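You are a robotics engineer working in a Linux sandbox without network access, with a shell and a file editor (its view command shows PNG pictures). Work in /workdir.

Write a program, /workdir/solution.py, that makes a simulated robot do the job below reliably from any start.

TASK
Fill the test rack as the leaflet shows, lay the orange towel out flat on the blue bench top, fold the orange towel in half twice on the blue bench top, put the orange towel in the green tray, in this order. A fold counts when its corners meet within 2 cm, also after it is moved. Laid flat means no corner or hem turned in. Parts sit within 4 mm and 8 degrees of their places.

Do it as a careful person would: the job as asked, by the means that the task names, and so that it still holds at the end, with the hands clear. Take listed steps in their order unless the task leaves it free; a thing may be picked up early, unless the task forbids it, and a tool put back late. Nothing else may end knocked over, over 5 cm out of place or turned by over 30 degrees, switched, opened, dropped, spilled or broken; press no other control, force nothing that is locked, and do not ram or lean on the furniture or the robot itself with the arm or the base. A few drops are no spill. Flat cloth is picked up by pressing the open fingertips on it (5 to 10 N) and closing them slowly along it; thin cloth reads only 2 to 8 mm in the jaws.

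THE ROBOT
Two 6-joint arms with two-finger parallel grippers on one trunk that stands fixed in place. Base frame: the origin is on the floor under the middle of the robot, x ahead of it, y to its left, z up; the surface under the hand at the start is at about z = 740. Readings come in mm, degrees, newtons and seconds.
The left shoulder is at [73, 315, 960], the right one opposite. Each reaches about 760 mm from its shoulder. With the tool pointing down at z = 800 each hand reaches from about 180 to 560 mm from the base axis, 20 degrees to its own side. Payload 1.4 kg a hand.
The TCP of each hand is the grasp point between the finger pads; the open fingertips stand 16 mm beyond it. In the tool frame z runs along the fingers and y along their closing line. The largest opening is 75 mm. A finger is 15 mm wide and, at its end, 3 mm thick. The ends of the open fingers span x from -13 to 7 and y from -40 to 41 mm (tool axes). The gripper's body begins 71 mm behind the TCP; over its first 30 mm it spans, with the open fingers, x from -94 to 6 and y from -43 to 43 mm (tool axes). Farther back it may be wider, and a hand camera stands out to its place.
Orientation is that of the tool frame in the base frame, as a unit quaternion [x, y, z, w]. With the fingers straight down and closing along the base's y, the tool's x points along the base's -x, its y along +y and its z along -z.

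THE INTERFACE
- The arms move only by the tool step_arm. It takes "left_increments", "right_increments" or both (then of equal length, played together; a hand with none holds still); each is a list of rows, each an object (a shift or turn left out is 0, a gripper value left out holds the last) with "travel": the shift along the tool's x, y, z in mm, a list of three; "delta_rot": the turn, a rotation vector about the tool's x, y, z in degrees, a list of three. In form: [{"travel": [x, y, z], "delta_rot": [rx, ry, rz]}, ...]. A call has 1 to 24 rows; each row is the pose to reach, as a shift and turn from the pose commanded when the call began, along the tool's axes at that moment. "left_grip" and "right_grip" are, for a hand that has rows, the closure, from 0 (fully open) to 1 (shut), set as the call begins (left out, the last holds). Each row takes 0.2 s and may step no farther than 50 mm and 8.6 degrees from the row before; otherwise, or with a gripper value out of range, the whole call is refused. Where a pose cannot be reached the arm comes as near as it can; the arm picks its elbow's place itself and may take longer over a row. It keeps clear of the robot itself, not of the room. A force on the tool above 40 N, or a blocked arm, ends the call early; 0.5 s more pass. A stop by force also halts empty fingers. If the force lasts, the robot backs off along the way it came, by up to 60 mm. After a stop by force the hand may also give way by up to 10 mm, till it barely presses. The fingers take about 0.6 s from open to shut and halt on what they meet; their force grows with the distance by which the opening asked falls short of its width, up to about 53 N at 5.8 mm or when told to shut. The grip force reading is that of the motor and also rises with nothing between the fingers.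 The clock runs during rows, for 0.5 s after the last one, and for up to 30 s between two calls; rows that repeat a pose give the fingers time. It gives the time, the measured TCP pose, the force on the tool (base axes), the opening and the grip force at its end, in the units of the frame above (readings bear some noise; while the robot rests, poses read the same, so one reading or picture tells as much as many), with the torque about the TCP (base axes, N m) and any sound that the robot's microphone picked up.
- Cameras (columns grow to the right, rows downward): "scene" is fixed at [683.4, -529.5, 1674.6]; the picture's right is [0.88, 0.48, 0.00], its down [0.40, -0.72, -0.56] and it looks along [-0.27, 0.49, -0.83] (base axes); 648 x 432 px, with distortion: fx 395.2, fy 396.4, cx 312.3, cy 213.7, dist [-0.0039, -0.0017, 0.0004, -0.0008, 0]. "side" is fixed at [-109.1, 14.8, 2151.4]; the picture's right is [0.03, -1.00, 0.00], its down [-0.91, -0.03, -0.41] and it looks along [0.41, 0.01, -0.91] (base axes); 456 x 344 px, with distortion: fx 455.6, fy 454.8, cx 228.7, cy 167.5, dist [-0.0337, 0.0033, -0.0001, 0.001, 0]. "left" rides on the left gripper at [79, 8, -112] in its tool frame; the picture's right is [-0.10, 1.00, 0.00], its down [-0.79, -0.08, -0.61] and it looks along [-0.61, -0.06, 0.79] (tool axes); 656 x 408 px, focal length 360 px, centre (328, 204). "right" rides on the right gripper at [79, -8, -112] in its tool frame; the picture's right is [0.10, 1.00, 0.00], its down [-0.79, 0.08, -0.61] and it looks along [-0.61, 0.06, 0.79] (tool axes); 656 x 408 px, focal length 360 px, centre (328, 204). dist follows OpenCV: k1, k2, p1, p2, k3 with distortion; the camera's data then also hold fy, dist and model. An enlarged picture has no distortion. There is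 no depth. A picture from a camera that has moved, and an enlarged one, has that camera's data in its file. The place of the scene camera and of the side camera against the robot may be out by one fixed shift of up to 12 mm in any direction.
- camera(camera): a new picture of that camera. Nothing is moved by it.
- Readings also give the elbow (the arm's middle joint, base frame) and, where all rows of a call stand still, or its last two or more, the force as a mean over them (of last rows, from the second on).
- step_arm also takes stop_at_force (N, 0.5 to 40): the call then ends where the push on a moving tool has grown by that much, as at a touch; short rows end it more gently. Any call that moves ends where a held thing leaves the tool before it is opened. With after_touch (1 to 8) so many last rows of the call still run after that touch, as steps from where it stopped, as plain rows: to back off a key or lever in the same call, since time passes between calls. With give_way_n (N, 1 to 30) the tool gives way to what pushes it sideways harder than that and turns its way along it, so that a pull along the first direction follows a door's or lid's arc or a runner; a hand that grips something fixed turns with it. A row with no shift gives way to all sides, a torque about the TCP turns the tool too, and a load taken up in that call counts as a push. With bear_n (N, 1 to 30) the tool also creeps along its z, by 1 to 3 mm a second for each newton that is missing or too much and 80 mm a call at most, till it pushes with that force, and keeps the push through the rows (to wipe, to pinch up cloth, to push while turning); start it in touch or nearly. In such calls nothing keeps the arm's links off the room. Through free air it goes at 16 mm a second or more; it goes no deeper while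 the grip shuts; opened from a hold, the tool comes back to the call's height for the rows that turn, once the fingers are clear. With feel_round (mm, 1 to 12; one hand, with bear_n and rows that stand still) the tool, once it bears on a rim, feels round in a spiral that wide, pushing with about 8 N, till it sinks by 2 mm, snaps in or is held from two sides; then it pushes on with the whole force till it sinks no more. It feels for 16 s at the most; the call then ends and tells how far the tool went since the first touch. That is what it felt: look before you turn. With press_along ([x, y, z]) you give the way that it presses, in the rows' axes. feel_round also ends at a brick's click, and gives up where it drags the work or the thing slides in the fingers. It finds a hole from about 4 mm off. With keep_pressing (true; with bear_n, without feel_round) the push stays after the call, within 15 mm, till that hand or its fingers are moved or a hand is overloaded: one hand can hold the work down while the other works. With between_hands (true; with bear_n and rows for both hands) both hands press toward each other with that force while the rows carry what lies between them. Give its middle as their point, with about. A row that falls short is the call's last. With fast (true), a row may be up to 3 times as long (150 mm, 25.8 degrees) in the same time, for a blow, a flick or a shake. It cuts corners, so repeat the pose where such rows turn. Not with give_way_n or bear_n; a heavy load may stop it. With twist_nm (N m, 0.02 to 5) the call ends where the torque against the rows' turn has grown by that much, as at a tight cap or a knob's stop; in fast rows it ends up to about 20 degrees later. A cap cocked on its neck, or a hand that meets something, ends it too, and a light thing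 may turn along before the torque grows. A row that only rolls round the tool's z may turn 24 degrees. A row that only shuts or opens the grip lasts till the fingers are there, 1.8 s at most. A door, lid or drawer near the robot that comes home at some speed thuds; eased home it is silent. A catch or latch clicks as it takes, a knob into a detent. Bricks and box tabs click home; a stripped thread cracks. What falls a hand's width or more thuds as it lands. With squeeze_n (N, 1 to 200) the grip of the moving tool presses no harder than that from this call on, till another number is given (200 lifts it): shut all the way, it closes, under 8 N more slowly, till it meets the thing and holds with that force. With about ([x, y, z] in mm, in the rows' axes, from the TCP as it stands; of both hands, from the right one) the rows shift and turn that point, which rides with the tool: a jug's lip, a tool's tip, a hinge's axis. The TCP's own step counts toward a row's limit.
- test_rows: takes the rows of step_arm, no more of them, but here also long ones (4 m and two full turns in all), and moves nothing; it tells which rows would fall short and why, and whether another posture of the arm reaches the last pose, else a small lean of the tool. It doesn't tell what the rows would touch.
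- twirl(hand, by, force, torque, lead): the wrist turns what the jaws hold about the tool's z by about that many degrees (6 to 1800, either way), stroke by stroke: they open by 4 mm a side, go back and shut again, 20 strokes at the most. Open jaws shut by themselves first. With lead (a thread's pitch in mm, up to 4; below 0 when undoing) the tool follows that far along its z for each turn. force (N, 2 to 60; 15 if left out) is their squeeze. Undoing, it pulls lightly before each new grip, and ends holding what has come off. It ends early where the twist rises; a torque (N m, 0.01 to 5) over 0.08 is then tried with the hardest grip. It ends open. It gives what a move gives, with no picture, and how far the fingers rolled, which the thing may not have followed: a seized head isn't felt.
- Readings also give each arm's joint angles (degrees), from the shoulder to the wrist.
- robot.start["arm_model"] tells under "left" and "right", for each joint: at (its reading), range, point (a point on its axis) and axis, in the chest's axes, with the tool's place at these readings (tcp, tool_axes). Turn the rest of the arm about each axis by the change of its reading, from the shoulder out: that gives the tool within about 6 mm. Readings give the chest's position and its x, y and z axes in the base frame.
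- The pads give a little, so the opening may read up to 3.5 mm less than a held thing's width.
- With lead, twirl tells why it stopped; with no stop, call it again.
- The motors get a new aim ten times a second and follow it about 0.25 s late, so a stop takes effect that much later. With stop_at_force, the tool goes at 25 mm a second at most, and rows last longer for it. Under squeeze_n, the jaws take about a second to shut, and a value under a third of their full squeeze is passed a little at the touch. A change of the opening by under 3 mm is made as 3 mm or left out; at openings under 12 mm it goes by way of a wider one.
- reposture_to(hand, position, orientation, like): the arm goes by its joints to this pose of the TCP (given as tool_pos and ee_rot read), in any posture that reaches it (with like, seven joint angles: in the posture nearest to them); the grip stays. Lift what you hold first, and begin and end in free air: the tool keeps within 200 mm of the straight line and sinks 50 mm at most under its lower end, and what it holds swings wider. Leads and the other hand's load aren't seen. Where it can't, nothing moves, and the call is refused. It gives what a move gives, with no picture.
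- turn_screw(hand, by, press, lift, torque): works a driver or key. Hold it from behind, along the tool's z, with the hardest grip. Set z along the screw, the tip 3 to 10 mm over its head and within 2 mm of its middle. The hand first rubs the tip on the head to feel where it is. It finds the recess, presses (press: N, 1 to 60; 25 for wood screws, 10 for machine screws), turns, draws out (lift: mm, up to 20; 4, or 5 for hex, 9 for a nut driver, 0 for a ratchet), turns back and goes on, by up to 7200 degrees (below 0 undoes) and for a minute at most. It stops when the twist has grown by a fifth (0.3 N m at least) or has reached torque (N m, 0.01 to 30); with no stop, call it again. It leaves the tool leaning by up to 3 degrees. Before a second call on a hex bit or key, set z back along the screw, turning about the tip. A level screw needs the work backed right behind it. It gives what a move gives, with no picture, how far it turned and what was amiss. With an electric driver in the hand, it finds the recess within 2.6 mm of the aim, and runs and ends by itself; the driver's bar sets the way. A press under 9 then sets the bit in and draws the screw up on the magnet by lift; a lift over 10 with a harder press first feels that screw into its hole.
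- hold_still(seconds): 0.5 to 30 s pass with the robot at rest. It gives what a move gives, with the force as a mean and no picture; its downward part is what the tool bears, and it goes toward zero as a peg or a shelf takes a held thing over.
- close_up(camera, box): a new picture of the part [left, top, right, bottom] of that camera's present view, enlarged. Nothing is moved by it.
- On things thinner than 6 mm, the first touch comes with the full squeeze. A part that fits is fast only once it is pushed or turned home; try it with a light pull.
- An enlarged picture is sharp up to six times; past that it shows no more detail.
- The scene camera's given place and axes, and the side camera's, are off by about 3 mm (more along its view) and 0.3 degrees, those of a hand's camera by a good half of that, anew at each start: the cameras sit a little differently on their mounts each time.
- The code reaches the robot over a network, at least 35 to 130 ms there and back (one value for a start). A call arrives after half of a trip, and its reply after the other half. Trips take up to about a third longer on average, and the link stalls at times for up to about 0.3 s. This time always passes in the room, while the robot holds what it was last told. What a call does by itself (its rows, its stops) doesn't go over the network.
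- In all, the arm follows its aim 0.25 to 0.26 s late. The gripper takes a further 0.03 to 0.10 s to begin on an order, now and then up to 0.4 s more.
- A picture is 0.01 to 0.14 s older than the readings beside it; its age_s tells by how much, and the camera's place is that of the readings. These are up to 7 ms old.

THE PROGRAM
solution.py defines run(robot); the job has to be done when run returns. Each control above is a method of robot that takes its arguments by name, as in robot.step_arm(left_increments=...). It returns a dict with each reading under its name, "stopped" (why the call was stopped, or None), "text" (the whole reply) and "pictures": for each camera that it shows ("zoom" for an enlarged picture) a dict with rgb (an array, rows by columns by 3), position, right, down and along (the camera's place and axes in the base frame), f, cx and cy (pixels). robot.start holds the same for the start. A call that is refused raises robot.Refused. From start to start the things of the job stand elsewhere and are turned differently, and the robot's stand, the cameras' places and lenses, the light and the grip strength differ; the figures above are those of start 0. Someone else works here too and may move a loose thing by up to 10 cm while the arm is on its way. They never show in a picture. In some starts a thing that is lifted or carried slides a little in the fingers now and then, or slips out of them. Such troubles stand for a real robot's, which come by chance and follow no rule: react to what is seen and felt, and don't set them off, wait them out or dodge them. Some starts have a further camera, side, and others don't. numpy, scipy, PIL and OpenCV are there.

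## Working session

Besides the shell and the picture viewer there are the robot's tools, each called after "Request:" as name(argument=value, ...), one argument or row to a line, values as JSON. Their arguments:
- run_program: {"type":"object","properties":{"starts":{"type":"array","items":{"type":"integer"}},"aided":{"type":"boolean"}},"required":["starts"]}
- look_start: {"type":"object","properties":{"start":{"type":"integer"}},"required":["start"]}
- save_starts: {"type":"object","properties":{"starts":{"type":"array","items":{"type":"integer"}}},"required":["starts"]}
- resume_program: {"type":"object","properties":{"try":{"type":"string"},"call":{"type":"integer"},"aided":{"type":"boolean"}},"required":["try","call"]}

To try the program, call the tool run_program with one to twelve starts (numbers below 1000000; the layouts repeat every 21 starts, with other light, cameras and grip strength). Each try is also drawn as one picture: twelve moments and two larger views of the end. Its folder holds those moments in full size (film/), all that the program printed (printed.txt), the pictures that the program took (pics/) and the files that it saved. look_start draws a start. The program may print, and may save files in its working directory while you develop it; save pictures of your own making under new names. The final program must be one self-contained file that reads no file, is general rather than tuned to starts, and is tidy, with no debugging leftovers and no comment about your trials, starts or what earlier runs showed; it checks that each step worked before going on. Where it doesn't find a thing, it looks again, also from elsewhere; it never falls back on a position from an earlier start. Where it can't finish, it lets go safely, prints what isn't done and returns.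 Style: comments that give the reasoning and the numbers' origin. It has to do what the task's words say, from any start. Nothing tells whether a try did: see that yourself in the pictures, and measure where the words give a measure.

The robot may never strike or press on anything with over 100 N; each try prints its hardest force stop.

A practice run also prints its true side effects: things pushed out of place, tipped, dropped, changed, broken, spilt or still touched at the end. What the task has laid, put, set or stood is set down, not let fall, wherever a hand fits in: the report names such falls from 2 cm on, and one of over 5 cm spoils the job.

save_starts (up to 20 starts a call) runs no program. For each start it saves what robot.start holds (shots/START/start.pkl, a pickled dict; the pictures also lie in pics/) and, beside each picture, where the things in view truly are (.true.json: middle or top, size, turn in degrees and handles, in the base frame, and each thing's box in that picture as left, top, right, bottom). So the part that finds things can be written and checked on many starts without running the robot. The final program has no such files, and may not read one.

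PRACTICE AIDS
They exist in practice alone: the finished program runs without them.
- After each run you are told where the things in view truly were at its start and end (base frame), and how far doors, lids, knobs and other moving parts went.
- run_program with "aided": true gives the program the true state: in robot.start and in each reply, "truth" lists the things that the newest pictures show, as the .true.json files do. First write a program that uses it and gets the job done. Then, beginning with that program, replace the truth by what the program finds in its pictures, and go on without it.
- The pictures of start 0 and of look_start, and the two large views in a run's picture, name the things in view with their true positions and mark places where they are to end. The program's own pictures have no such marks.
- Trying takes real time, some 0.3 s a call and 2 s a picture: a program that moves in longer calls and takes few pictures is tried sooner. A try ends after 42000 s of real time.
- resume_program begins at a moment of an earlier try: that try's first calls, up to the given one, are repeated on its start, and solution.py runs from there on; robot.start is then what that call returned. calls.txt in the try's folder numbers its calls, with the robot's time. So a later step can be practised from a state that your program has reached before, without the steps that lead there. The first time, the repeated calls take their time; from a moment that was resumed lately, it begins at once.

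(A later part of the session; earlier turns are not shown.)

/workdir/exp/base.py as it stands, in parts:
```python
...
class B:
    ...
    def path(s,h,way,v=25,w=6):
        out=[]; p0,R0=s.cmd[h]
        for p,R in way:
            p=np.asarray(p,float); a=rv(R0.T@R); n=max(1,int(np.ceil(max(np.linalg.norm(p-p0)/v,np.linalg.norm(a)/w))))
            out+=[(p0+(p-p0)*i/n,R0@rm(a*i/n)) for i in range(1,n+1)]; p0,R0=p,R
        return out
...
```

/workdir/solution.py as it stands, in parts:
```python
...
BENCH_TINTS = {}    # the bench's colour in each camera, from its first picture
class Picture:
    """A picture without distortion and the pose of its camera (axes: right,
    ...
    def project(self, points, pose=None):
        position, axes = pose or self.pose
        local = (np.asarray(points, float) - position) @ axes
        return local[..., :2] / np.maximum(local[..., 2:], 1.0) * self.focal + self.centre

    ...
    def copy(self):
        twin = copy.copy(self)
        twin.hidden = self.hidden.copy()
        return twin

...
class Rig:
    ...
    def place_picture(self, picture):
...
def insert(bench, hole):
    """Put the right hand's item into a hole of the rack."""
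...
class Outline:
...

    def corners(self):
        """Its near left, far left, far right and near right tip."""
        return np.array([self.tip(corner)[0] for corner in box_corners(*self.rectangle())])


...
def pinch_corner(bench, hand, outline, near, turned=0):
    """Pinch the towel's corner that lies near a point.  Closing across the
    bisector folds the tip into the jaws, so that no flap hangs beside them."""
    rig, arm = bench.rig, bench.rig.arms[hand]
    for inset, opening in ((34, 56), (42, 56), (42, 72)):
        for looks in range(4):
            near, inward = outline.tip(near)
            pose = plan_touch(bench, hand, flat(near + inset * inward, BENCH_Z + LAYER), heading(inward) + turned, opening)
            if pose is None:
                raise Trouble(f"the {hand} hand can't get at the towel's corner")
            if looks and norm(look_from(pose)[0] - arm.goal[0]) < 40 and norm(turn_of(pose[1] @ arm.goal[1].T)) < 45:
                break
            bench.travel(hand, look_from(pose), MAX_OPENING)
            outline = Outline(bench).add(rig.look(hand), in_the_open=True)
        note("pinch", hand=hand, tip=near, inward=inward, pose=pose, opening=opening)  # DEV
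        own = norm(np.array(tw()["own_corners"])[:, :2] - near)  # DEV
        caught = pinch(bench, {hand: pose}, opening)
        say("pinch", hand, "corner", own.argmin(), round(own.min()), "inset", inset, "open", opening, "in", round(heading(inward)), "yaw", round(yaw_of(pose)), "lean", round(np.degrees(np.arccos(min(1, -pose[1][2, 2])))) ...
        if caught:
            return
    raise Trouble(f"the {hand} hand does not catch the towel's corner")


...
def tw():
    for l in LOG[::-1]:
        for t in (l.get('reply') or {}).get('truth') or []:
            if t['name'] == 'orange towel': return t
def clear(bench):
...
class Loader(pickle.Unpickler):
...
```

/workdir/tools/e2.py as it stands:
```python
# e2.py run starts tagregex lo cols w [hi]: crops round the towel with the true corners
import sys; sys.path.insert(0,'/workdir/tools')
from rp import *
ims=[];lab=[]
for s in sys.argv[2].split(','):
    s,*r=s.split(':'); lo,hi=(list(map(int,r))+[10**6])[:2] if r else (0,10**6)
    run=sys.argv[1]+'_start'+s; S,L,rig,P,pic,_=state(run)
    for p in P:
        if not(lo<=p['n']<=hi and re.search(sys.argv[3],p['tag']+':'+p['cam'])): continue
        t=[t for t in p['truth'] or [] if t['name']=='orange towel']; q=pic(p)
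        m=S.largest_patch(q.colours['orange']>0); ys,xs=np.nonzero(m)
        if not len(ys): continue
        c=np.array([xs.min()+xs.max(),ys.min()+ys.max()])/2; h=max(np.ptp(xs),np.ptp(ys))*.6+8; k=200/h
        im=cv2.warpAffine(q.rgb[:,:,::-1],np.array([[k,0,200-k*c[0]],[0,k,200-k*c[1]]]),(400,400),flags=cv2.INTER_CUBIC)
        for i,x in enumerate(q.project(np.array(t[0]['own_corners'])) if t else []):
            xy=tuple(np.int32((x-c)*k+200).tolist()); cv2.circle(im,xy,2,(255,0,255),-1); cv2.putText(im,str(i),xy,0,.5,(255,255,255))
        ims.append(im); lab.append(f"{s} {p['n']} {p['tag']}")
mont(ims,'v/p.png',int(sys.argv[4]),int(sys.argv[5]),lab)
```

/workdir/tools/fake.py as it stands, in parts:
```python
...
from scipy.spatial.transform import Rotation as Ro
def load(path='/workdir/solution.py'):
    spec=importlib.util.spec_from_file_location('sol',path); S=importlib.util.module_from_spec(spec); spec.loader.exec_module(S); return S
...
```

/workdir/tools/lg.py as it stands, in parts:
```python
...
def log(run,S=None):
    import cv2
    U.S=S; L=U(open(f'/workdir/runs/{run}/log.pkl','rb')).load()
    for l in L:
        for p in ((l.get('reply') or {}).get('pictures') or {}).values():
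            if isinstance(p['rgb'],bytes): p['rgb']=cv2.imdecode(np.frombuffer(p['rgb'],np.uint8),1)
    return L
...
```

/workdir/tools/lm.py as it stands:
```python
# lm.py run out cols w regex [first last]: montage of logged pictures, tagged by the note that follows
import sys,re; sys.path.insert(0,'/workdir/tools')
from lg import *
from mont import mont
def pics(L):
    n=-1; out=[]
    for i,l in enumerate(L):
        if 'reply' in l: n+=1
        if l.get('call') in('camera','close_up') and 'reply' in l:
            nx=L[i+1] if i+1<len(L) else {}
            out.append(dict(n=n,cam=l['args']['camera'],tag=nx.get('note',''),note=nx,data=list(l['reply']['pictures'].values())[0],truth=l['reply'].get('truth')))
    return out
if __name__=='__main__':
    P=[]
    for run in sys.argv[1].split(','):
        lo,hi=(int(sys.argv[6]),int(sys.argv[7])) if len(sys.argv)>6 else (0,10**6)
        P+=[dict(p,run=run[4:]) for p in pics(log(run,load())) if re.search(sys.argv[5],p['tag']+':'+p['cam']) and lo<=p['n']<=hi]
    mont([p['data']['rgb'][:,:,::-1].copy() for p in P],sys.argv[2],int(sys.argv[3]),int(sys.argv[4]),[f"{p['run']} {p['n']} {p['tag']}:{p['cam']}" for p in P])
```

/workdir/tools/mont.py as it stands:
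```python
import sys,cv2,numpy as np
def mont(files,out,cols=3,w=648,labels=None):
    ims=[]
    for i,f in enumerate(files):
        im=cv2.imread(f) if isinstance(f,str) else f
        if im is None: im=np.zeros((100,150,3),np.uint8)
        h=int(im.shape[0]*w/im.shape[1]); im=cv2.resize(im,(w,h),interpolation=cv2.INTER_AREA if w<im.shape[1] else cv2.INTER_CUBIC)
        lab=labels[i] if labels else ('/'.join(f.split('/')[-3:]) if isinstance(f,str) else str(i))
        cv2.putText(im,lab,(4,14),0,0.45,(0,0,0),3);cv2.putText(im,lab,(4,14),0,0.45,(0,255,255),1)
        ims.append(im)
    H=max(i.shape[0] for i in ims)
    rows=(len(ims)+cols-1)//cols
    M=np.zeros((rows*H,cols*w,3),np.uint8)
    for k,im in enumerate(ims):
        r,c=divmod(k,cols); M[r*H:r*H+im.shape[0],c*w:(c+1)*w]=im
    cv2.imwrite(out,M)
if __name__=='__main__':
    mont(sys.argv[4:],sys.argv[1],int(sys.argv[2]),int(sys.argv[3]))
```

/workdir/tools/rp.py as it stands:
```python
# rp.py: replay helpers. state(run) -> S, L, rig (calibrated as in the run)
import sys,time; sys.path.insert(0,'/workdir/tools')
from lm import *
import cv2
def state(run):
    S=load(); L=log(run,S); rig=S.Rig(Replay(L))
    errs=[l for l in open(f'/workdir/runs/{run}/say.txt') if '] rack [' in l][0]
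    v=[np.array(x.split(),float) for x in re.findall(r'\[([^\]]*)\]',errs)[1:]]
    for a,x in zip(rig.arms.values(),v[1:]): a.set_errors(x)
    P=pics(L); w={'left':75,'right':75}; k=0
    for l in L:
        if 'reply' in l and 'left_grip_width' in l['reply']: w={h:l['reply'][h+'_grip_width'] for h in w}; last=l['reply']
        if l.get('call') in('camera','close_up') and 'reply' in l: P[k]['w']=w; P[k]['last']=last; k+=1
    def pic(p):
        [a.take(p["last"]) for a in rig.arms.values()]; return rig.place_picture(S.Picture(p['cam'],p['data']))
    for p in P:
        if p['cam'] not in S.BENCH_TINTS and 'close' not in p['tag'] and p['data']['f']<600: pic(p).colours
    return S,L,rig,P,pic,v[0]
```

```bash
cd /workdir; grep -h -E "FOLD1|RECT fold1|^\S+ \S+ hem |place|snap fold1" runs/017_start{105,106,107,108,110,115,121,124}/say.txt | cut -c1-200; python3 tools/e2.py 017 105:331:362,106:279:309,107:223:253,110:336:366,115:146:176,121:266:296,121:382:412,124:265:295 'snap-(hang|laid|fold1)' 6 300
```

```text
[76 157s] place [415.  25. 740.]
[331 660s] FOLD1 2
[331 660s] hem [253. 215.] [528.5 226.5] bow -5 true [[535, 226, 743], [534, -171, 744], [255, -160, 748], [274, 206, 778]]
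[334 667s] hem [249. 193.] [528.5 224.5] bow -15 true [[535, 226, 743], [534, -171, 744], [255, -160, 748], [274, 206, 778]]
[334 667s] hem [ 533.6 -169.6] [ 250. -157.] bow -7 true [[535, 226, 743], [534, -171, 744], [255, -160, 748], [274, 206, 778]]
[337 674s] hem [ 533.6 -167.6] [ 253.5 -157. ] bow -6 true [[535, 226, 743], [534, -171, 744], [255, -160, 748], [274, 206, 778]]
[361 719s] snap fold1 [[325, 228, 745], [322, -169, 743], [311, -169, 751], [320, 228, 755]] 0.5 w [74.5, 55.8] wall 5055
[361 719s] RECT fold1 [378.3  28. ] -1 [154.5 407.1] area 0.527 true [397  13 397  11] 0.5 pairs [[5, 0], [11, 0], [3, 397], [9, 397]] max 397
[361 719s] hem [ 310.4 -171.2] [321.  230.5] bow -14 true [[325, 228, 745], [322, -169, 743], [311, -169, 751], [320, 228, 755]]
[363 724s] hem [ 311.5 -172.5] [359.5 226.5] bow -2 true [[325, 228, 745], [322, -169, 743], [311, -169, 751], [320, 228, 755]]
[74 154s] place [505.  25. 740.]
[279 608s] FOLD1 4
[279 608s] hem [405.  246.5] [666.8 212. ] bow -3 true [[669, 214, 743], [632, -167, 743], [359, -145, 747], [404, 248, 753]]
[282 615s] hem [399.5 244.5] [665.5 209. ] bow -3 true [[669, 214, 743], [632, -167, 743], [359, -145, 747], [404, 248, 753]]
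[282 615s] hem [ 632.5 -164.5] [ 359.5 -143. ] bow 0 true [[669, 214, 743], [632, -167, 743], [359, -145, 747], [404, 248, 753]]
[285 623s] hem [ 630.5 -162.5] [ 355.5 -140.5] bow -1 true [[669, 214, 743], [632, -167, 743], [359, -145, 747], [404, 248, 753]]
[308 669s] snap fold1 [[423, 241, 746], [416, -156, 743], [408, -156, 753], [418, 237, 759]] 0.5 w [74.5, 56.4] wall 3976
[308 669s] RECT fold1 [475.4  40. ] -1 [156.9 403.3] area 0.512 true [397  12 393  14] 0.5 pairs [[5, 4], [8, 0], [7, 397], [10, 393]] max 397
[308 669s] hem [ 413.5 -158.5] [428.  240.8] bow -23 true [[423, 241, 746], [416, -156, 743], [408, -156, 753], [418, 237, 759]]
[311 675s] hem [ 407.5 -158.5] [453.  238.5] bow -4 true [[423, 241, 746], [416, -156, 743], [408, -156, 753], [418, 237, 759]]
[76 167s] place [395. 175. 740.]
[223 463s] FOLD1 2
[223 463s] hem [247.5 369. ] [512.  379.6] bow 0 true [[250, 368, 748], [250, -15, 743], [524, -19, 743], [519, 376, 743]]
[226 470s] hem [244.7 366. ] [515.  376.5] bow -1 true [[250, 368, 748], [250, -15, 743], [524, -19, 743], [519, 376, 743]]
[226 470s] hem [520.5 -14.5] [251.5 -14.5] bow 0 true [[250, 368, 748], [250, -15, 743], [524, -19, 743], [519, 376, 743]]
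[229 479s] hem [522.5 -14.5] [247.5 -10.5] bow 1 true [[250, 368, 748], [250, -15, 743], [524, -19, 743], [519, 376, 743]]
[252 522s] snap fold1 [[300, 379, 751], [292, -18, 747], [303, -18, 743], [314, 377, 744]] 0.49 w [75.0, 55.6] wall 2963
[252 522s] RECT fold1 [356.2 180.9] 1 [152.3 408.6] area 0.52 true [397  11 395  15] 0.49 pairs [[-14, 2], [-11, 0], [8, 397], [11, 395]] max 397
[252 522s] hem [291.5 -16.5] [299.5 380.5] bow -13 true [[300, 379, 751], [292, -18, 747], [303, -18, 743], [314, 377, 744]]
[254 526s] hem [332.  -19.3] [377.5 376.5] bow -1 true [[300, 379, 751], [292, -18, 747], [303, -18, 743], [314, 377, 744]]
[78 167s] place [395.  75. 740.]
[173 370s] FOLD1 4
[173 370s] hem [253.  282.5] [516.5 280.5] bow 4 true [[521, 279, 748], [522, -116, 744], [248, -107, 745], [255, 280, 743]]
[176 376s] hem [251.5 280.5] [515.  278.5] bow 1 true [[521, 279, 748], [522, -116, 744], [248, -107, 745], [255, 280, 743]]
[176 376s] hem [ 522.5 -110.5] [ 250.4 -103.2] bow -3 true [[521, 279, 748], [522, -116, 744], [248, -107, 745], [255, 280, 743]]
[179 384s] hem [ 522.5 -110.5] [ 247.5 -102.5] bow -2 true [[521, 279, 748], [522, -116, 744], [248, -107, 745], [255, 280, 743]]
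[75 157s] place [415.  25. 740.]
[336 709s] FOLD1 2
[336 709s] hem [261.5 217. ] [531.3 216. ] bow 1 true [[258, -173, 745], [263, 215, 743], [534, 212, 743], [535, -187, 743]]
[339 716s] hem [261.5 216.5] [529.  212.5] bow 2 true [[258, -173, 745], [263, 215, 743], [534, 212, 743], [535, -187, 743]]
[339 716s] hem [ 536.5 -186.5] [ 261.5 -172.5] bow -3 true [[258, -173, 745], [263, 215, 743], [534, 212, 743], [535, -187, 743]]
[342 723s] hem [ 538.5 -182.5] [ 259.5 -170.5] bow -4 true [[258, -173, 745], [263, 215, 743], [534, 212, 743], [535, -187, 743]]
[365 764s] snap fold1 [[308, -181, 752], [321, 215, 746], [332, 214, 743], [319, -183, 743]] 0.51 w [75.1, 74.8] wall 4612
[365 764s] RECT fold1 [375.1  13.4] -2 [154.8 406.9] area 0.521 true [396  11 397  14] 0.51 pairs [[-11, 2], [-11, 1], [-13, -396], [-13, -397]] max 398
[365 764s] hem [ 309.5 -180.5] [321.  216.5] bow -15 true [[308, -181, 752], [321, 215, 746], [332, 214, 743], [319, -183, 743]]
[367 770s] hem [ 355.5 -178.5] [401.5 210.5] bow 0 true [[308, -181, 752], [321, 215, 746], [332, 214, 743], [319, -183, 743]]
[83 178s] place [395.  75. 740.]
[146 304s] FOLD1 2
[146 304s] hem [250.4 273.2] [515.  286.5] bow 0 true [[518, 286, 749], [522, -110, 744], [261, -96, 759], [250, 272, 743]]
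[149 310s] hem [247.5 270.5] [514.5 282.5] bow -2 true [[518, 286, 749], [522, -110, 744], [261, -96, 759], [250, 272, 743]]
[149 310s] hem [ 517.  -108.5] [261.5 -94.5] bow 2 true [[518, 286, 749], [522, -110, 744], [261, -96, 759], [250, 272, 743]]
[152 318s] hem [ 518.  -105.3] [246.7 -84. ] bow -1 true [[518, 286, 749], [522, -110, 744], [261, -96, 759], [250, 272, 743]]
[175 360s] snap fold1 [[320, 292, 743], [309, -104, 743], [296, -103, 747], [312, 292, 748]] 0.5 w [74.7, 56.3] wall 1679
[175 360s] RECT fold1 [364.4  95.2] -1 [158.8 398. ] area 0.514 true [396  13 395   9] 0.5 pairs [[8, 0], [13, -1], [11, 396], [16, 395]] max 396
[175 360s] hem [ 296. -100.] [312.  291.6] bow -18 true [[320, 292, 743], [309, -104, 743], [296, -103, 747], [312, 292, 748]]
[177 364s] hem [ 301.5 -102.5] [354.  289.3] bow -2 true [[320, 292, 743], [309, -104, 743], [296, -103, 747], [312, 292, 748]]
[81 172s] place [395.  75. 740.]
[266 547s] FOLD1 0
[266 547s] hem [237.5 266.5] [506. 272.] bow 1 true [[511, 271, 744], [516, -127, 743], [257, -123, 762], [239, 264, 743]]
[269 554s] hem [237.5 264.5] [506.5 270.5] bow 0 true [[511, 271, 744], [516, -127, 743], [257, -123, 762], [239, 264, 743]]
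[269 554s] hem [ 516.5 -124.5] [ 256.7 -114. ] bow -3 true [[511, 271, 744], [516, -127, 743], [257, -123, 762], [239, 264, 743]]
[272 561s] hem [ 515.  -122.5] [ 247.5 -114.5] bow -3 true [[511, 271, 744], [516, -127, 743], [257, -123, 762], [239, 264, 743]]
[295 602s] snap fold1 [[306, 272, 743], [299, -125, 743], [287, -124, 750], [297, 272, 748]] 0.5 w [74.9, 55.7] wall 3449
[295 602s] RECT fold1 [355.  73.] -1 [154.  405.1] area 0.524 true [397  13 396  10] 0.5 pairs [[9, 0], [12, -1], [7, 397], [10, 396]] max 397
[295 602s] hem [ 288.  -123.6] [295.5 274.5] bow -12 true [[306, 272, 743], [299, -125, 743], [287, -124, 750], [297, 272, 748]]
[297 607s] hem [ 293.5 -124.5] [337.5 270.5] bow -2 true [[306, 272, 743], [299, -125, 743], [287, -124, 750], [297, 272, 748]]
[382 775s] FOLD1 4
[382 775s] hem [253.5 270.5] [516.5 264.5] bow 2 true [[525, 261, 743], [518, -137, 745], [247, -122, 750], [254, 267, 743]]
[385 782s] hem [251.5 268.5] [518.5 260.5] bow 1 true [[525, 261, 743], [518, -137, 745], [247, -122, 750], [254, 267, 743]]
[385 782s] hem [ 518.5 -132.5] [ 247.5 -118.5] bow -1 true [[525, 261, 743], [518, -137, 745], [247, -122, 750], [254, 267, 743]]
[388 789s] hem [ 518.5 -130.5] [ 243.5 -116.5] bow -1 true [[525, 261, 743], [518, -137, 745], [247, -122, 750], [254, 267, 743]]
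[411 830s] snap fold1 [[309, 267, 745], [304, -131, 743], [287, -128, 754], [302, 267, 751]] 0.49 w [74.9, 56.2] wall 5113
[411 830s] RECT fold1 [354.1  67.9] -3 [151.6 405.2] area 0.522 true [398  20 395   9] 0.49 pairs [[7, 0], [17, -3], [5, 398], [15, 395]] max 398
[411 830s] hem [ 286.8 -123.6] [301.5 270.5] bow -14 true [[309, 267, 745], [304, -131, 743], [287, -128, 754], [302, 267, 751]]
[413 834s] hem [ 323.5 -128.5] [374.4 263.6] bow -1 true [[309, 267, 745], [304, -131, 743], [287, -128, 754], [302, 267, 751]]
[85 180s] place [455.  75. 740.]
[265 541s] FOLD1 2
[265 541s] hem [301.5 270.5] [557. 284.] bow 5 true [[296, 272, 743], [310, -113, 743], [581, -114, 743], [563, 283, 743]]
[268 548s] hem [293.5 268.5] [560.5 278.5] bow 2 true [[296, 272, 743], [310, -113, 743], [581, -114, 743], [563, 283, 743]]
[268 548s] hem [ 578.5 -108.5] [ 307.5 -114.5] bow 2 true [[296, 272, 743], [310, -113, 743], [581, -114, 743], [563, 283, 743]]
[271 555s] hem [ 580.5 -106.5] [ 305.5 -110.5] bow -2 true [[296, 272, 743], [310, -113, 743], [581, -114, 743], [563, 283, 743]]
[294 598s] snap fold1 [[357, 281, 749], [353, -115, 748], [358, -116, 743], [369, 281, 743]] 0.51 w [74.9, 55.4] wall 3787
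[294 598s] RECT fold1 [418.  79.] 0 [153. 403.] area 0.515 true [396   7 397  13] 0.51 pairs [[-12, 0], [-5, 1], [4, 396], [11, 397]] max 397
[294 598s] hem [ 357.3 -118. ] [357.5 278.5] bow -15 true [[357, 281, 749], [353, -115, 748], [358, -116, 743], [369, 281, 743]]
[296 602s] hem [ 391.5 -116.5] [431.  280.5] bow -3 true [[357, 281, 749], [353, -115, 748], [358, -116, 743], [369, 281, 743]]
```

View /workdir/v/p.png

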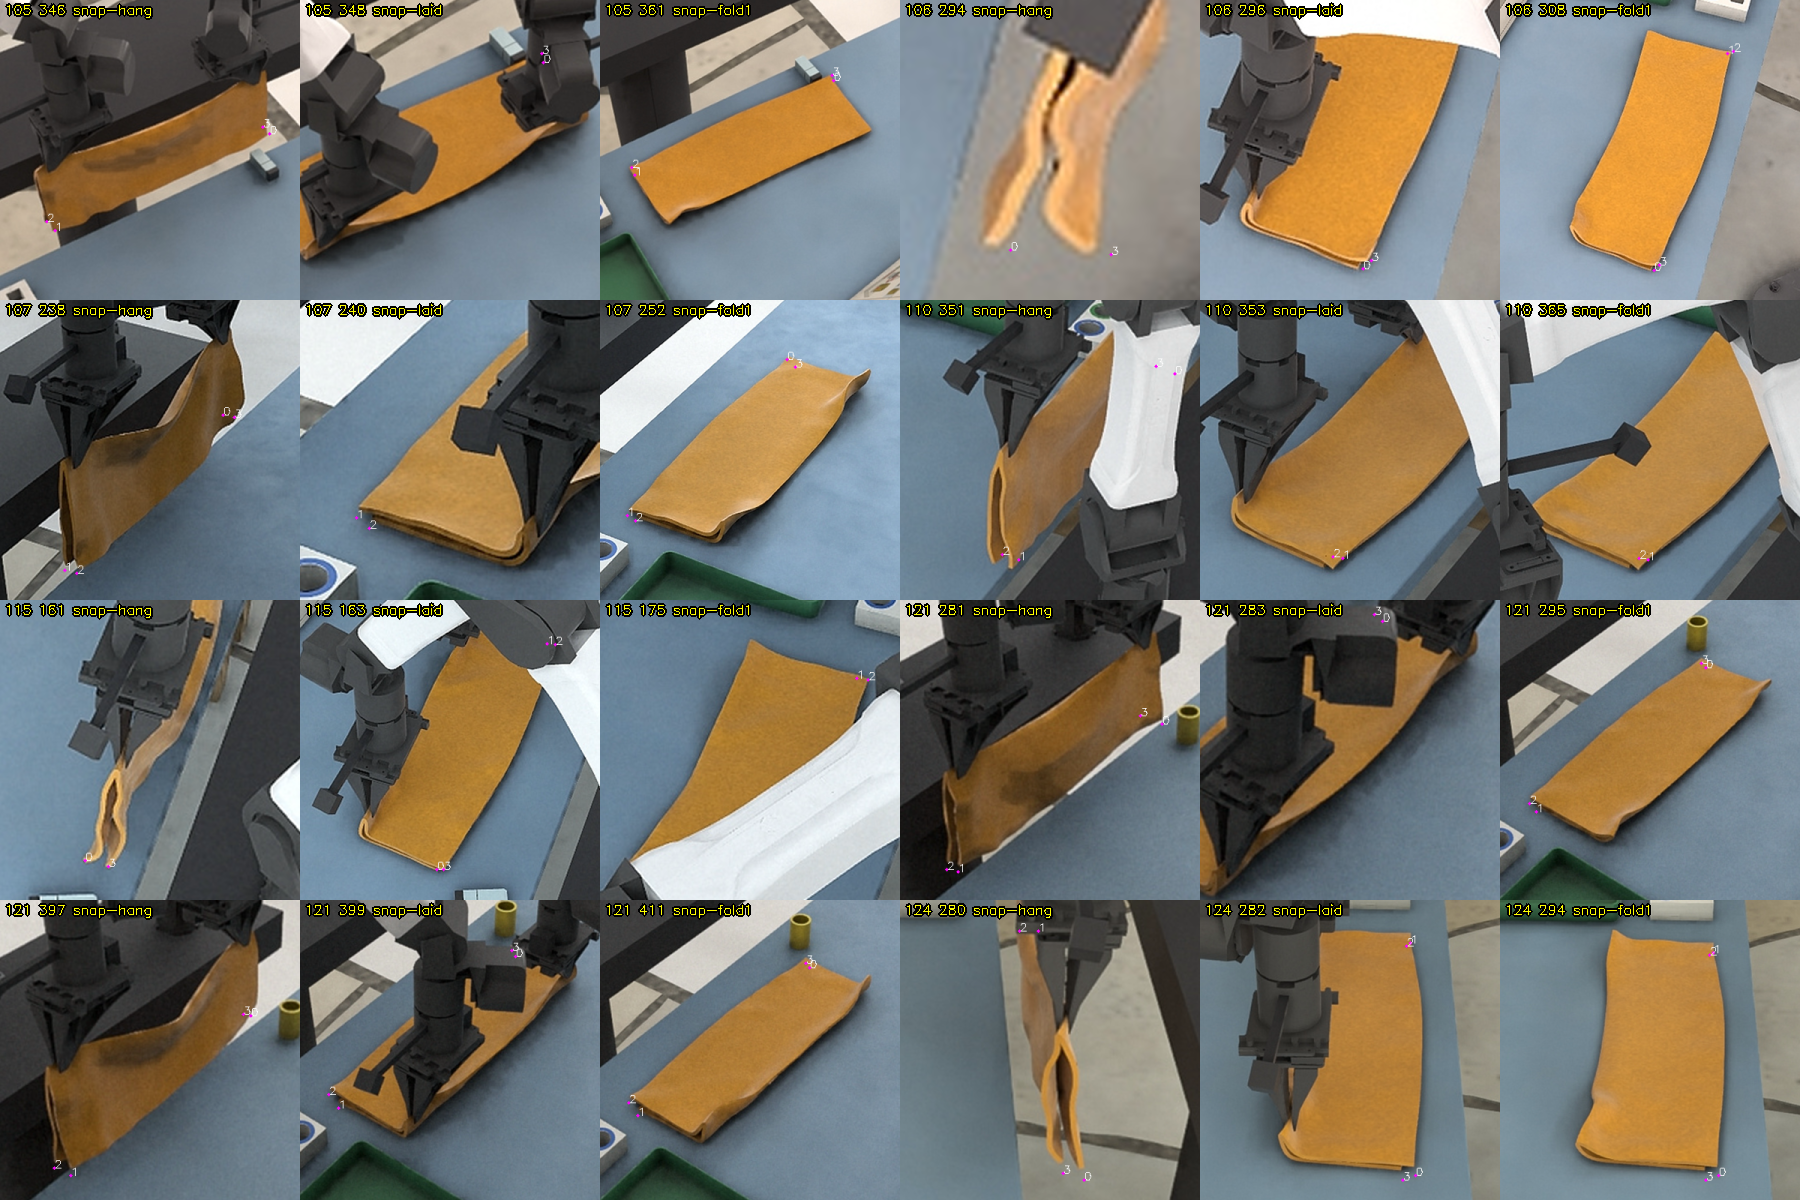

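```bash
cd /workdir; cat > /tmp/b.py <<'E'
import sys; sys.path.insert(0,'/workdir/tools')
from lm import *
import cv2,os,pickle
os.chdir('/workdir'); S=load(); 
exec(open('/workdir/solution.py').read().split('def corners')[0], S.__dict__) if 0 else None
c=S.Loader(open('runs/017_start115/cp175.pkl','rb')).load(); b=c['bench']; S.BENCH_TINTS.update(c['tints'])
ims=[];lab=[]
for p in pics(log('020_start115',S)):
    if p['cam']!='left': continue
    t=[t for t in p['truth'] or [] if t['name']=='orange towel']; q=b.rig.place_picture(S.Picture(p['cam'],p['data']))
    im=q.rgb[:,:,::-1].copy()
    for i,x in enumerate(q.project(np.array(t[0]['own_corners']))):
        xy=tuple(np.int32(x).tolist()); cv2.circle(im,xy,3,(255,0,255),-1); cv2.putText(im,str(i),xy,0,.5,(255,255,255)); print(i,xy)
    ims.append(im); lab.append(f"{p['n']} {p['tag']}")
mont(ims,'v/p.png',2,656,lab)
E
python3 /tmp/b.py
```

```text
0 (662, -37)
1 (289, 52)
2 (226, 96)
3 (674, -53)
```

View /workdir/v/p.png

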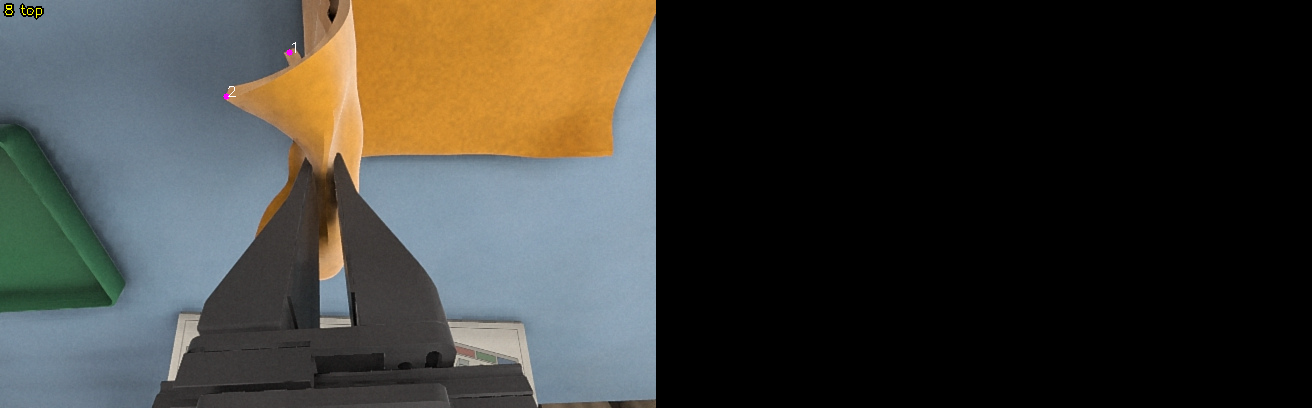

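```bash
cd /workdir
cat src/60_rack.py; ls runs | grep -E "01[45]"; cut -c1-170 runs/015_start74/say.txt | grep -v "^\S* \S*   " | sed -n 1,60p
```

```text
# --------------------------------------------------------- filling the rack

# The leaflet's steps: bottles into the rings of their colour, vials into the
# square holes, the cup into the big hole.
STEPS = ([(BOTTLES[colour], ring) for colour, ring in RINGS.items()]
         + [(VIAL, square) for square in SQUARES] + [(CUP, CUP_HOLE)])
GRIP_HEIGHT = 44.0      # the fingertips stay 6 mm above the rack when an item is home
SQUEEZE = 25.0          # firm against the rim of a hole, mild for thin plastic
HOVER = 70.0            # from here the fingertips clear every item
LEANS = (0, 10, 20, 30, 40, -12, -24)    # a leaning hand reaches farther, or nearer


def tool_yaws(item_pose, kind):
    """The yaws at which the jaws can close on an item: any, or square to a vial's faces."""
    return heading(item_pose[1][:, 0]) + np.arange(0, 360, 90) if kind.square else np.arange(-180, 180, 15)


def hover_over(grasp):
    return shifted(grasp, grasp[1][:, 2] * HOVER / grasp[1][2, 2])


def plan_grasp(bench, hand, item, leans):
    """The pose and opening that leave the fingers most room, or None."""
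    arm, best = bench.rig.arms[hand], (0, None)
    heap = np.minimum(CELL * ndimage.distance_transform_edt(bench.towel), 75) + BENCH_Z
    for lean in leans:
        # The closing jaws turn a vial square to themselves, if it is not too far askew.
        for yaw, askew in itertools.product(tool_yaws(item.pose, item.kind), (0, -20, 20) if item.kind.square else [0]):
            grasp = item.place + GRIP_HEIGHT * UP, tool_axes(yaw + askew, lean)
            way_in = [blend(grasp, hover_over(grasp), part) for part in (0, 0.15, 0.4, 1)]
            cost = 0.1 * abs(lean) + 0.25 * abs(askew) + 0.01 * norm(turn_of(grasp[1] @ arm.goal[1].T))
            if 25 - cost < best[0] or not all(arm.reaches(pose, 2) for pose in way_in):
                continue
            for gap in (11, 8, 5):
                opening = item.kind.width + 0.3 * abs(askew) + 2 * gap
                room = min(bench.room(hand, pose, opening, item) for pose in way_in)
                points = placed(grasp, hand_points(opening))
                # Brushing the towel does no harm, but pinching it would.
                soft = np.clip((points[:, 2] - heap[cell_of(points)]).min() + 5, 4, 10)
                score = 15 + min(room, gap, soft) - cost
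                if room > 1 and score > best[0]:
                    best = score, (grasp, opening)
    return best[1]


def pick(bench, hand, item, leans):
    """Grip an item and lift it a little."""
    rig, arm, kind = bench.rig, bench.rig.arms[hand], item.kind
    bench.park(OTHER[hand])
    for _ in range(5):
        plan = plan_grasp(bench, hand, item, leans)
        if plan is None:
            raise Trouble(f"no room to grip the {kind.name}")
        grasp, opening = plan
        if item.camera == hand and norm(hover_over(grasp)[0] - arm.goal[0]) < 20 and norm(
                turn_of(grasp[1] @ arm.goal[1].T)) < 17:
            break
        bench.travel(hand, hover_over(grasp), MAX_OPENING)
        bench.items.remove(item)
        found = [new for new in bench.note_items(rig.look(hand)) if new.kind is kind]
        note("hover")  # DEV
        if not found:
            raise Trouble(f"the {kind.name} is no longer where it was seen")
        item = min(found, key=lambda new, old=item: norm(new.place - old.place))
    bench.items.remove(item)
    rig.move(hand, hover_over(grasp), grasp, step=20, **{f"{hand}_grip": 1 - opening / MAX_OPENING})
    miss = placed(inverse(arm.pose), grasp[0])  # DEV
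    rig.grip([hand], 0, 5, squeeze_n=SQUEEZE)
    say("pick", hand, kind.name, "miss", miss, "w", arm.width, "open", opening, "yaw", round(heading(np.cross(grasp[1][:, 1], UP))))  # DEV
    if not -4 < arm.width - kind.width < 3:
        rig.grip([hand], opening)
        raise Trouble(f"the jaws did not close on the {kind.name}")
    # The jaws centre the item and square it to themselves.
    arm.held = Item(kind, (placed(inverse(arm.pose), item.place) * [1, 0, 1],
                           grasp[1].T @ rot_z(heading(np.cross(grasp[1][:, 1], UP)))))
    rig.move(hand, shifted(grasp, 20 * UP), step=12)


def check_grip(arm):
    if arm.width < arm.held.kind.width - 5:
        name, arm.held = arm.held.kind.name, None
        raise Trouble(f"the {name} has slipped out of the {arm.hand} hand")


def measure_held(rig, hand):
    """See how the item sits in the jaws; the bare bench should be behind it.

    One camera can't tell a shift across the fingers from a slide along them.
    Up to 3 mm it is taken for the first, which the approach may leave."""
    arm, held = rig.arms[hand], rig.arms[hand].held
    check_grip(arm)
    picture = rig.look(hand)
    picture.pose = arm.true_mount
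    fits = []
    for across in (-2.5, 0, 2.5):
        pose, quality = fit_item(picture, held.kind, shifted(held.pose, [across, 0, 0]), [4, 1, 0, 1, 2, 0], (2, 1, 1))
        fits.append((quality - 0.01 * norm(pose[0] - held.pose[0]), pose))
    if max(score for score, _ in fits) < 0.8:
        for slide, swing_angle in itertools.product((-4, 0, 4, 8, 12, 16), (-18, -12, -6, 0, 6, 12, 18)):
            guess = compose((np.array([0, 0, slide]), rot_y(swing_angle)), held.pose)
            pose, quality = fit_item(picture, held.kind, guess, [0, 1, 2, 1, 2, 0], (2, 1))
            fits.append((quality - 0.05 - 0.003 * norm(pose[0] - held.pose[0]), pose))
    score, pose = max(fits, key=lambda fit: fit[0])
    say("held", hand, held.kind.name, "q", round(score, 2), "d", pose[0] - held.pose[0], turn_of(pose[1] @ held.pose[1].T))  # DEV
    note("held", kind=held.kind.name, before=held.pose, after=pose, mount=arm.true_mount)  # DEV
    if score > 0.5:
        held.pose = pose


def holding(held, place, yaw):
    """The tool pose at which the held item stands upright at a place."""
    return compose((place, rot_z(yaw)), inverse(held.pose))


def stand(bench, hand):
    """Stand the held item on a free spot where the right hand can take it."""
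    rig, arm, best = bench.rig, bench.rig.arms[hand], (-np.inf, None, None)
    held, opening = arm.held, arm.held.kind.width + 14
    bare = CELL * ndimage.distance_transform_edt(bench.top & ~bench.towel & ~bench.green)
    for place in flat(grid((220, 520), (-160, 161), 20)).reshape(-1, 3):
        space = min(bare[cell_of(place)] + 35, bench.distance(place[None] + 10 * UP), 90)
        score = space - 0.03 * abs(place[1]) - 0.1 * max(norm(place[:2] - shoulder("right")[:2]) - 430, 0)
        if bare[cell_of(place)] < 25 or score < best[0]:
            continue
        if plan_grasp(bench, "right", Item(CUP, (place, np.eye(3))), [0]) is None:
            continue
        for yaw in sorted(range(-120, 121, 15), key=lambda yaw: abs(yaw + 45 * SIDE[hand])):
            pose = holding(held, place, yaw)
            if all(arm.reaches(p, 3) and bench.room(hand, p, opening) > 10 for p in (pose, hover_over(pose))):
                best = score, place, yaw
                break
    _, place, yaw = best
    if place is None:
        raise Trouble("no free spot within reach")
    bench.travel(hand, holding(held, place + 20 * UP, yaw))
    measure_held(rig, hand)
    # Aiming 4 mm too low makes sure that the item is down before it is let go.
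    rig.move(hand, holding(held, place + 10 * UP, yaw), holding(held, place - 4 * UP, yaw), step=10, free=False)
    stood, arm.held = compose(arm.pose, held.pose), None
    rig.grip([hand], opening)
    bench.items.append(Item(held.kind, (flat(stood[0]), rot_z(heading(stood[1][:, 0])))))
    carry(bench, {hand: hover_over(arm.goal)}, step=25)
    return bench.items[-1]


def settle(rig, hand, pose):
    """Come down to a pose with every joint turning the way it will go on to
    turn.  Friction then leaves the same error each time, which can be taken off."""
    arm = rig.arms[hand]
    end = arm.reading_for(pose)
    back = arm.reading_for(shifted(pose, 12 * UP)) - end
    back = np.where(back < -0.1, np.minimum(back, -0.7), np.maximum(back, 0.7))
    path = line(arm.goal, arm.true_pose(end + back), 15)
    rig.play({hand: path + [arm.true_pose(end + part * back) for part in (1, 0.6, 0.3, 0.1, 0.03, 0, 0)]}, False)


def try_hole(bench, hole, yaw):
    """Line the held item up over its hole by eye and push it in.  The holes
    leave 1 mm all round, so it may meet the rim; then it is lifted for a new go
    a little aside, first along the camera's view, where the eye is least sure."""
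    rig, arm = bench.rig, bench.rig.arms["right"]
    held, looks = arm.held, 0
    goal = holding(held, placed(bench.rack, hole + 9 * UP), yaw)
    wanted = hole + 5 * UP, bench.rack[1].T @ rot_z(yaw)
    asides = list(flat([(0.3, 0), (0.9, 0), (2, 0), (-1, 0), (0.9, 1.3), (0.9, -1.3), (3, 0), (-2, 0)], 0) @ wanted[1].T)

    def observe():
        """The rack's pose as the camera sees it now, and the item's in the rack's frame."""
        check_grip(arm)
        rack = bench.see_rack(rig.look("right"))
        note("over", kind=held.kind.name, before=held.pose, after=held.pose, mount=arm.true_mount)  # DEV
        if rack is None:
            raise Trouble("the rack is not where it was")
        return rack, compose(inverse(rack), compose(arm.pose, held.pose))

    for go in range(24):
        wanted, looks = (hole + asides[0] + 5 * UP, wanted[1]), looks + 1
        settle(rig, "right", goal)
        rack, seen = observe()
        say("over", held.kind.name, "foot", seen[0] - hole, turn_of(seen[1] @ wanted[1].T))  # DEV
        # The joints stop with a scatter of about 1 mm, so the errors are averaged.
        corrected = compose(compose(compose(rack, wanted), inverse(compose(rack, seen))), goal)
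        start, goal = goal, blend(goal, corrected, 1 / min(go + 1, 3))
        if norm((seen[0] - wanted[0])[:2]) > 0.8 + 0.1 * looks:
            continue
        top = arm.pose[0][2] - seen[0][2]
        drift = arm.pose[0]  # DEV
        rig.move("right", shifted(start, -(seen[0][2] + 11) * UP), step=4, free=False)
        say("down", round(top - arm.pose[0][2], 1), arm.pose[0] - drift, arm.force)  # DEV
        if top - arm.pose[0][2] > 5:
            rig.move("right", shifted(start, -(seen[0][2] + HOLE_DEPTH + 5) * UP), step=6, free=False)
            say("home", round(top - arm.pose[0][2], 1), arm.force)  # DEV
            if top - arm.pose[0][2] > HOLE_DEPTH - 6:
                return True
            rig.move("right", start, step=10, free=False)
        else:
            # The foot is on the rim, which tells how far from the camera it is.
            ray = unit(held.pose[0] - arm.true_mount[0])
            slide = ray * np.clip(observe()[1][0][2], -8, 8) / ray[2]
            held.pose, goal = shifted(held.pose, slide), shifted(goal, -goal[1] @ slide)
            say("rim", slide)  # DEV
        tried, looks = asides.pop(0), 0
        if not asides:
            break
        goal = shifted(goal, rack[1] @ (asides[0] - tried))
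    rig.move("right", shifted(goal, 12 * UP), step=10, free=False)
    return False


def insert(bench, hole):
    """Put the right hand's item into a hole of the rack."""
    rig, arm = bench.rig, bench.rig.arms["right"]
    held, kind, centre = arm.held, arm.held.kind, flat(hole, 0)
    measure_held(rig, "right")

    def score(yaw):
        poses = [holding(held, placed(bench.rack, centre + z * UP), yaw) for z in (-HOLE_DEPTH, 0, 60)]
        if not all(arm.reaches(pose, 2) for pose in poses):
            return -np.inf
        return min(min(bench.room("right", pose, kind.width + 8) for pose in poses), 12) - 0.02 * abs(wrap(yaw))

    yaw = max(tool_yaws(bench.rack, kind), key=score)
    bench.travel("right", holding(held, placed(bench.rack, centre + 22 * UP), yaw))
    if not try_hole(bench, centre, yaw):
        raise Trouble(f"the {kind.name} does not go into its hole")
    arm.held = None
    rig.grip(["right"], kind.width + 10)
    rig.move("right", shifted(arm.goal, 20 * UP), shifted(arm.goal, (HOVER + 10) * UP), step=25, free=False)
    bench.racked[hole] = Item(kind, (centre - HOLE_DEPTH * UP, np.eye(3)))
    picture = rig.look("right")
    note("racked")  # DEV
    if not bench.shows_home(picture, bench.see_rack(picture) or bench.rack, hole):
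        bench.review_rack()


def rack_item(bench, kind, hole):
    """The left hand passes on what the right hand can't reach, by way of the bench."""
    ways = [("right", [0]), ("left", LEANS), ("right", LEANS)]
    for item, (hand, leans) in itertools.product(bench.find(kind), ways):
        if plan_grasp(bench, hand, item, leans) is not None:
            if leans is LEANS:
                pick(bench, hand, item, leans)
                item = stand(bench, hand)
            pick(bench, "right", item, [0])
            return insert(bench, hole)
    raise Trouble(f"neither hand can grip the {kind.name}")


def free_hands(bench):
    """After trouble: put down what is still held and draw the hands back."""
    for hand, arm in bench.rig.arms.items():
        if arm.goal[0][2] < BENCH_Z + GRIP_HEIGHT + HOVER - 5:
            carry(bench, {hand: (at_height(arm.goal[0], BENCH_Z + GRIP_HEIGHT + HOVER), arm.goal[1])}, step=20, free=False)
        if arm.held is not None and arm.width > arm.held.kind.width - 5:
            stand(bench, hand)
        arm.held = None


def fill_rack(bench):
    bench.survey("left", lambda: len(bench.items) >= len(STEPS))
    bench.place_leaflet()
    say("items", [(i.kind.name, i.place[:2].round().tolist()) for i in bench.items], "leaflet", bench.leaflet[0][0], round(heading(bench.leaflet[0][1][:, 0])), bench.leaflet[1], "tray", bench.tray[0][0])  # DEV
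    troubled = False
    for _ in range(len(STEPS) + 10):
        try:
            if troubled:
                free_hands(bench)
                bench.review_rack()
            undone, troubled = [(kind, hole) for kind, hole in STEPS if hole not in bench.racked], False
            if undone:
                rack_item(bench, *undone[0])
            else:
                bench.review_rack()
                if len(bench.racked) == len(STEPS):
                    return
        except Trouble as trouble:
            print(f"Trying again: {trouble}.")
            say("TROUBLE", trouble)  # DEV
            troubled = True
    raise Trouble("missing in the rack: " + ", ".join(kind.name for kind, hole in STEPS if hole not in bench.racked))
014_start42
014_start43
014_start44
014_start45
014_start47
014_start49
014_start51
014_start55
014_start57
014_start58
014_start60
014_start62
015_start63
015_start64
015_start65
015_start67
015_start68
015_start69
015_start70
015_start73
015_start74
015_start76
015_start77
015_start80
[35 55s] rack [ 345.1 -330.6  768. ] [-0.2  0.2 -0.1  0.8  1.9 -1.4 -0.7 -0.3 -1.5  0.1  0.1  0.  -1.6  1.2 -1.4] [ 0.1 -0.2 -0.1  2.2 -0.9 -1.1  1.8 -0.4  1.6 -0.  -0.1 
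[42 69s] items [('blue bottle', [368.0, 317.0]), ('vial', [314.0, 105.0]), ('vial', [367.0, 114.0]), ('cup', [444.0, 155.0]), ('green bottle', [453.0, 462.0]), ('red bott
[46 77s] pick left blue bottle miss [-1.3  0.9  0.2] w 23.5 open 46.0 yaw 30
[49 85s] held left blue bottle q 0.99 d [ 1.2 -0.1 -0. ] [0.3 0.3 0. ]
[57 106s] pick right blue bottle miss [ 2.7  1.1 -0.5] w 24.1 open 46.0 yaw -60
[59 108s] held right blue bottle q 0.91 d [-2.   0.4 -0. ] [-0.3  0.7 -0. ]
[62 114s] over blue bottle foot [-2.4  2.6  9.1] [0.2 0.1 0.2]
[64 117s] over blue bottle foot [ 0.6 -0.5  4.9] [-0.2  0.1  0. ]
[65 119s] down 10.9 [  0.1  -0.1 -15.8] [-0.9  0.9  2.7]
[66 121s] home 22.8 [0.2 1.1 5.6]
[69 125s] racked blue bottle 1.0 0.99
[74 136s] pick left green bottle miss [ 1.9 -3.1  0.8] w 24.1 open 46.0 yaw 45
[77 144s] held left green bottle q 0.98 d [ 0.5  0.  -0. ] [ 0.2  0.2 -0. ]
[85 164s] pick right green bottle miss [-1.7  1.8  2. ] w 23.5 open 46.0 yaw -60
[87 166s] held right green bottle q 0.95 d [-2.4  0.4 -0. ] [-0.5  0.1  0. ]
[90 172s] over green bottle foot [-1.7  3.   8.3] [0.3 0.1 0.7]
[92 175s] over green bottle foot [-1.  -0.1  3.4] [ 0.1  0.2 -0.3]
[94 177s] over green bottle foot [0.9 0.3 4.1] [0.  0.2 0. ]
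[95 180s] down 10.1 [ -0.4   0.1 -14.2] [-0.2  1.1  3.2]
[96 182s] home 22.5 [ 0.7 -0.5  6.8]
[99 185s] racked green bottle 0.92 0.89
[104 196s] pick left red bottle miss [ 0.5 -3.  -0.5] w 24.1 open 46.0 yaw 60
[108 207s] held left red bottle q 0.9 d [ 0.5  0.3 -0. ] [-0.3  0.4 -0. ]
[116 227s] pick right red bottle miss [-1.   2.3 -2.1] w 23.5 open 46.0 yaw -60
[118 229s] held right red bottle q 0.96 d [-2.2  0.3 -0. ] [-0.3  0.4  0. ]
[121 235s] over red bottle foot [-0.8  2.7  6.6] [0.2 0.2 0.4]
[123 238s] over red bottle foot [0.  1.3 6. ] [-0.  -0.1  0.1]
[125 240s] over red bottle foot [-0.2  0.2  5.6] [0.1 0.  0.4]
[126 243s] down 10.7 [ -0.   -0.1 -16.4] [0.7 1.6 1.7]
[127 245s] home 22.6 [-0.6  1.   6.3]
[130 249s] racked red bottle 0.89 0.84
[135 264s] pick right vial miss [ 0.4  1.1 -0.4] w 19.4 open 48.0 yaw 160
[137 266s] held right vial q 0.57 d [-12.5   0.1   1.8] [  1.4 -17.5  -0.2]
[140 273s] over vial foot [-2.4  2.3  7.1] [ 0.7 -0.1  0.6]
[142 275s] over vial foot [-2.1 -1.1  4.1] [-0.5  0.4 -0.2]
[144 278s] over vial foot [1.2 1.2 5.3] [-0.1 -0.3  0.3]
[146 280s] over vial foot [-1.3 -1.   4.9] [-0.3  0.2 -0.2]
[148 282s] over vial foot [-1.2 -0.6  5.3] [-0.2 -0.1  0. ]
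[150 285s] over vial foot [0.2 0.5 4.8] [ 0.2 -0.3  0.3]
[151 287s] down 7.7 [  0.1  -0.2 -12.5] [-2.9  0.4  6.4]
[152 289s] home 9.2 [-2.9  3.8 15.5]
[155 294s] over vial foot [1.1 0.2 4.7] [-0.2 -0.4  0.3]
[157 296s] over vial foot [ 0.8 -0.   5.8] [-0.4 -0.2 -0.1]
[159 299s] over vial foot [1.  1.2 7. ] [-0.  -0.3  0. ]
[160 301s] down 7.7 [  0.9   0.4 -14.7] [-0.4  1.2  7.2]
[161 303s] home 9.4 [-4.2  4.4 17.4]
[164 308s] over vial foot [1.2 2.  4.9] [-0.1 -0.1  0. ]
[166 310s] over vial foot [1.2 2.9 5.7] [ 0.2 -0.3  0.2]
[168 312s] over vial foot [-0.5  2.9  4.6] [ 0.   0.1 -0. ]
[169 315s] down 8.2 [ -0.4   0.  -12.8] [-0.5  2.5  5.2]
[170 317s] home 9.9 [-3.3  3.9 16.2]
[173 321s] over vial foot [-0.  -1.5  4.2] [-0.  -0.1  0.1]
[174 324s] down 7.6 [ -0.9  -0.5 -11.7] [-1.2  0.9  5.6]
[175 326s] home 9.1 [-3.2  4.5 16.4]
[178 330s] over vial foot [-1.3  1.8  5.5] [-0.1 -0.1 -0.1]
[179 333s] down 8.1 [  0.5  -0.4 -13.6] [0.  2.2 6.6]
[180 335s] home 9.5 [-3.   4.4 17.3]
[183 339s] over vial foot [0.7 0.4 5.1] [-0.3 -0.  -0.2]
[184 342s] down 7.8 [  0.    0.2 -13. ] [-1.2 -0.2  5.7]
[185 344s] home 9.7 [-5.1  4.5 17.7]
```

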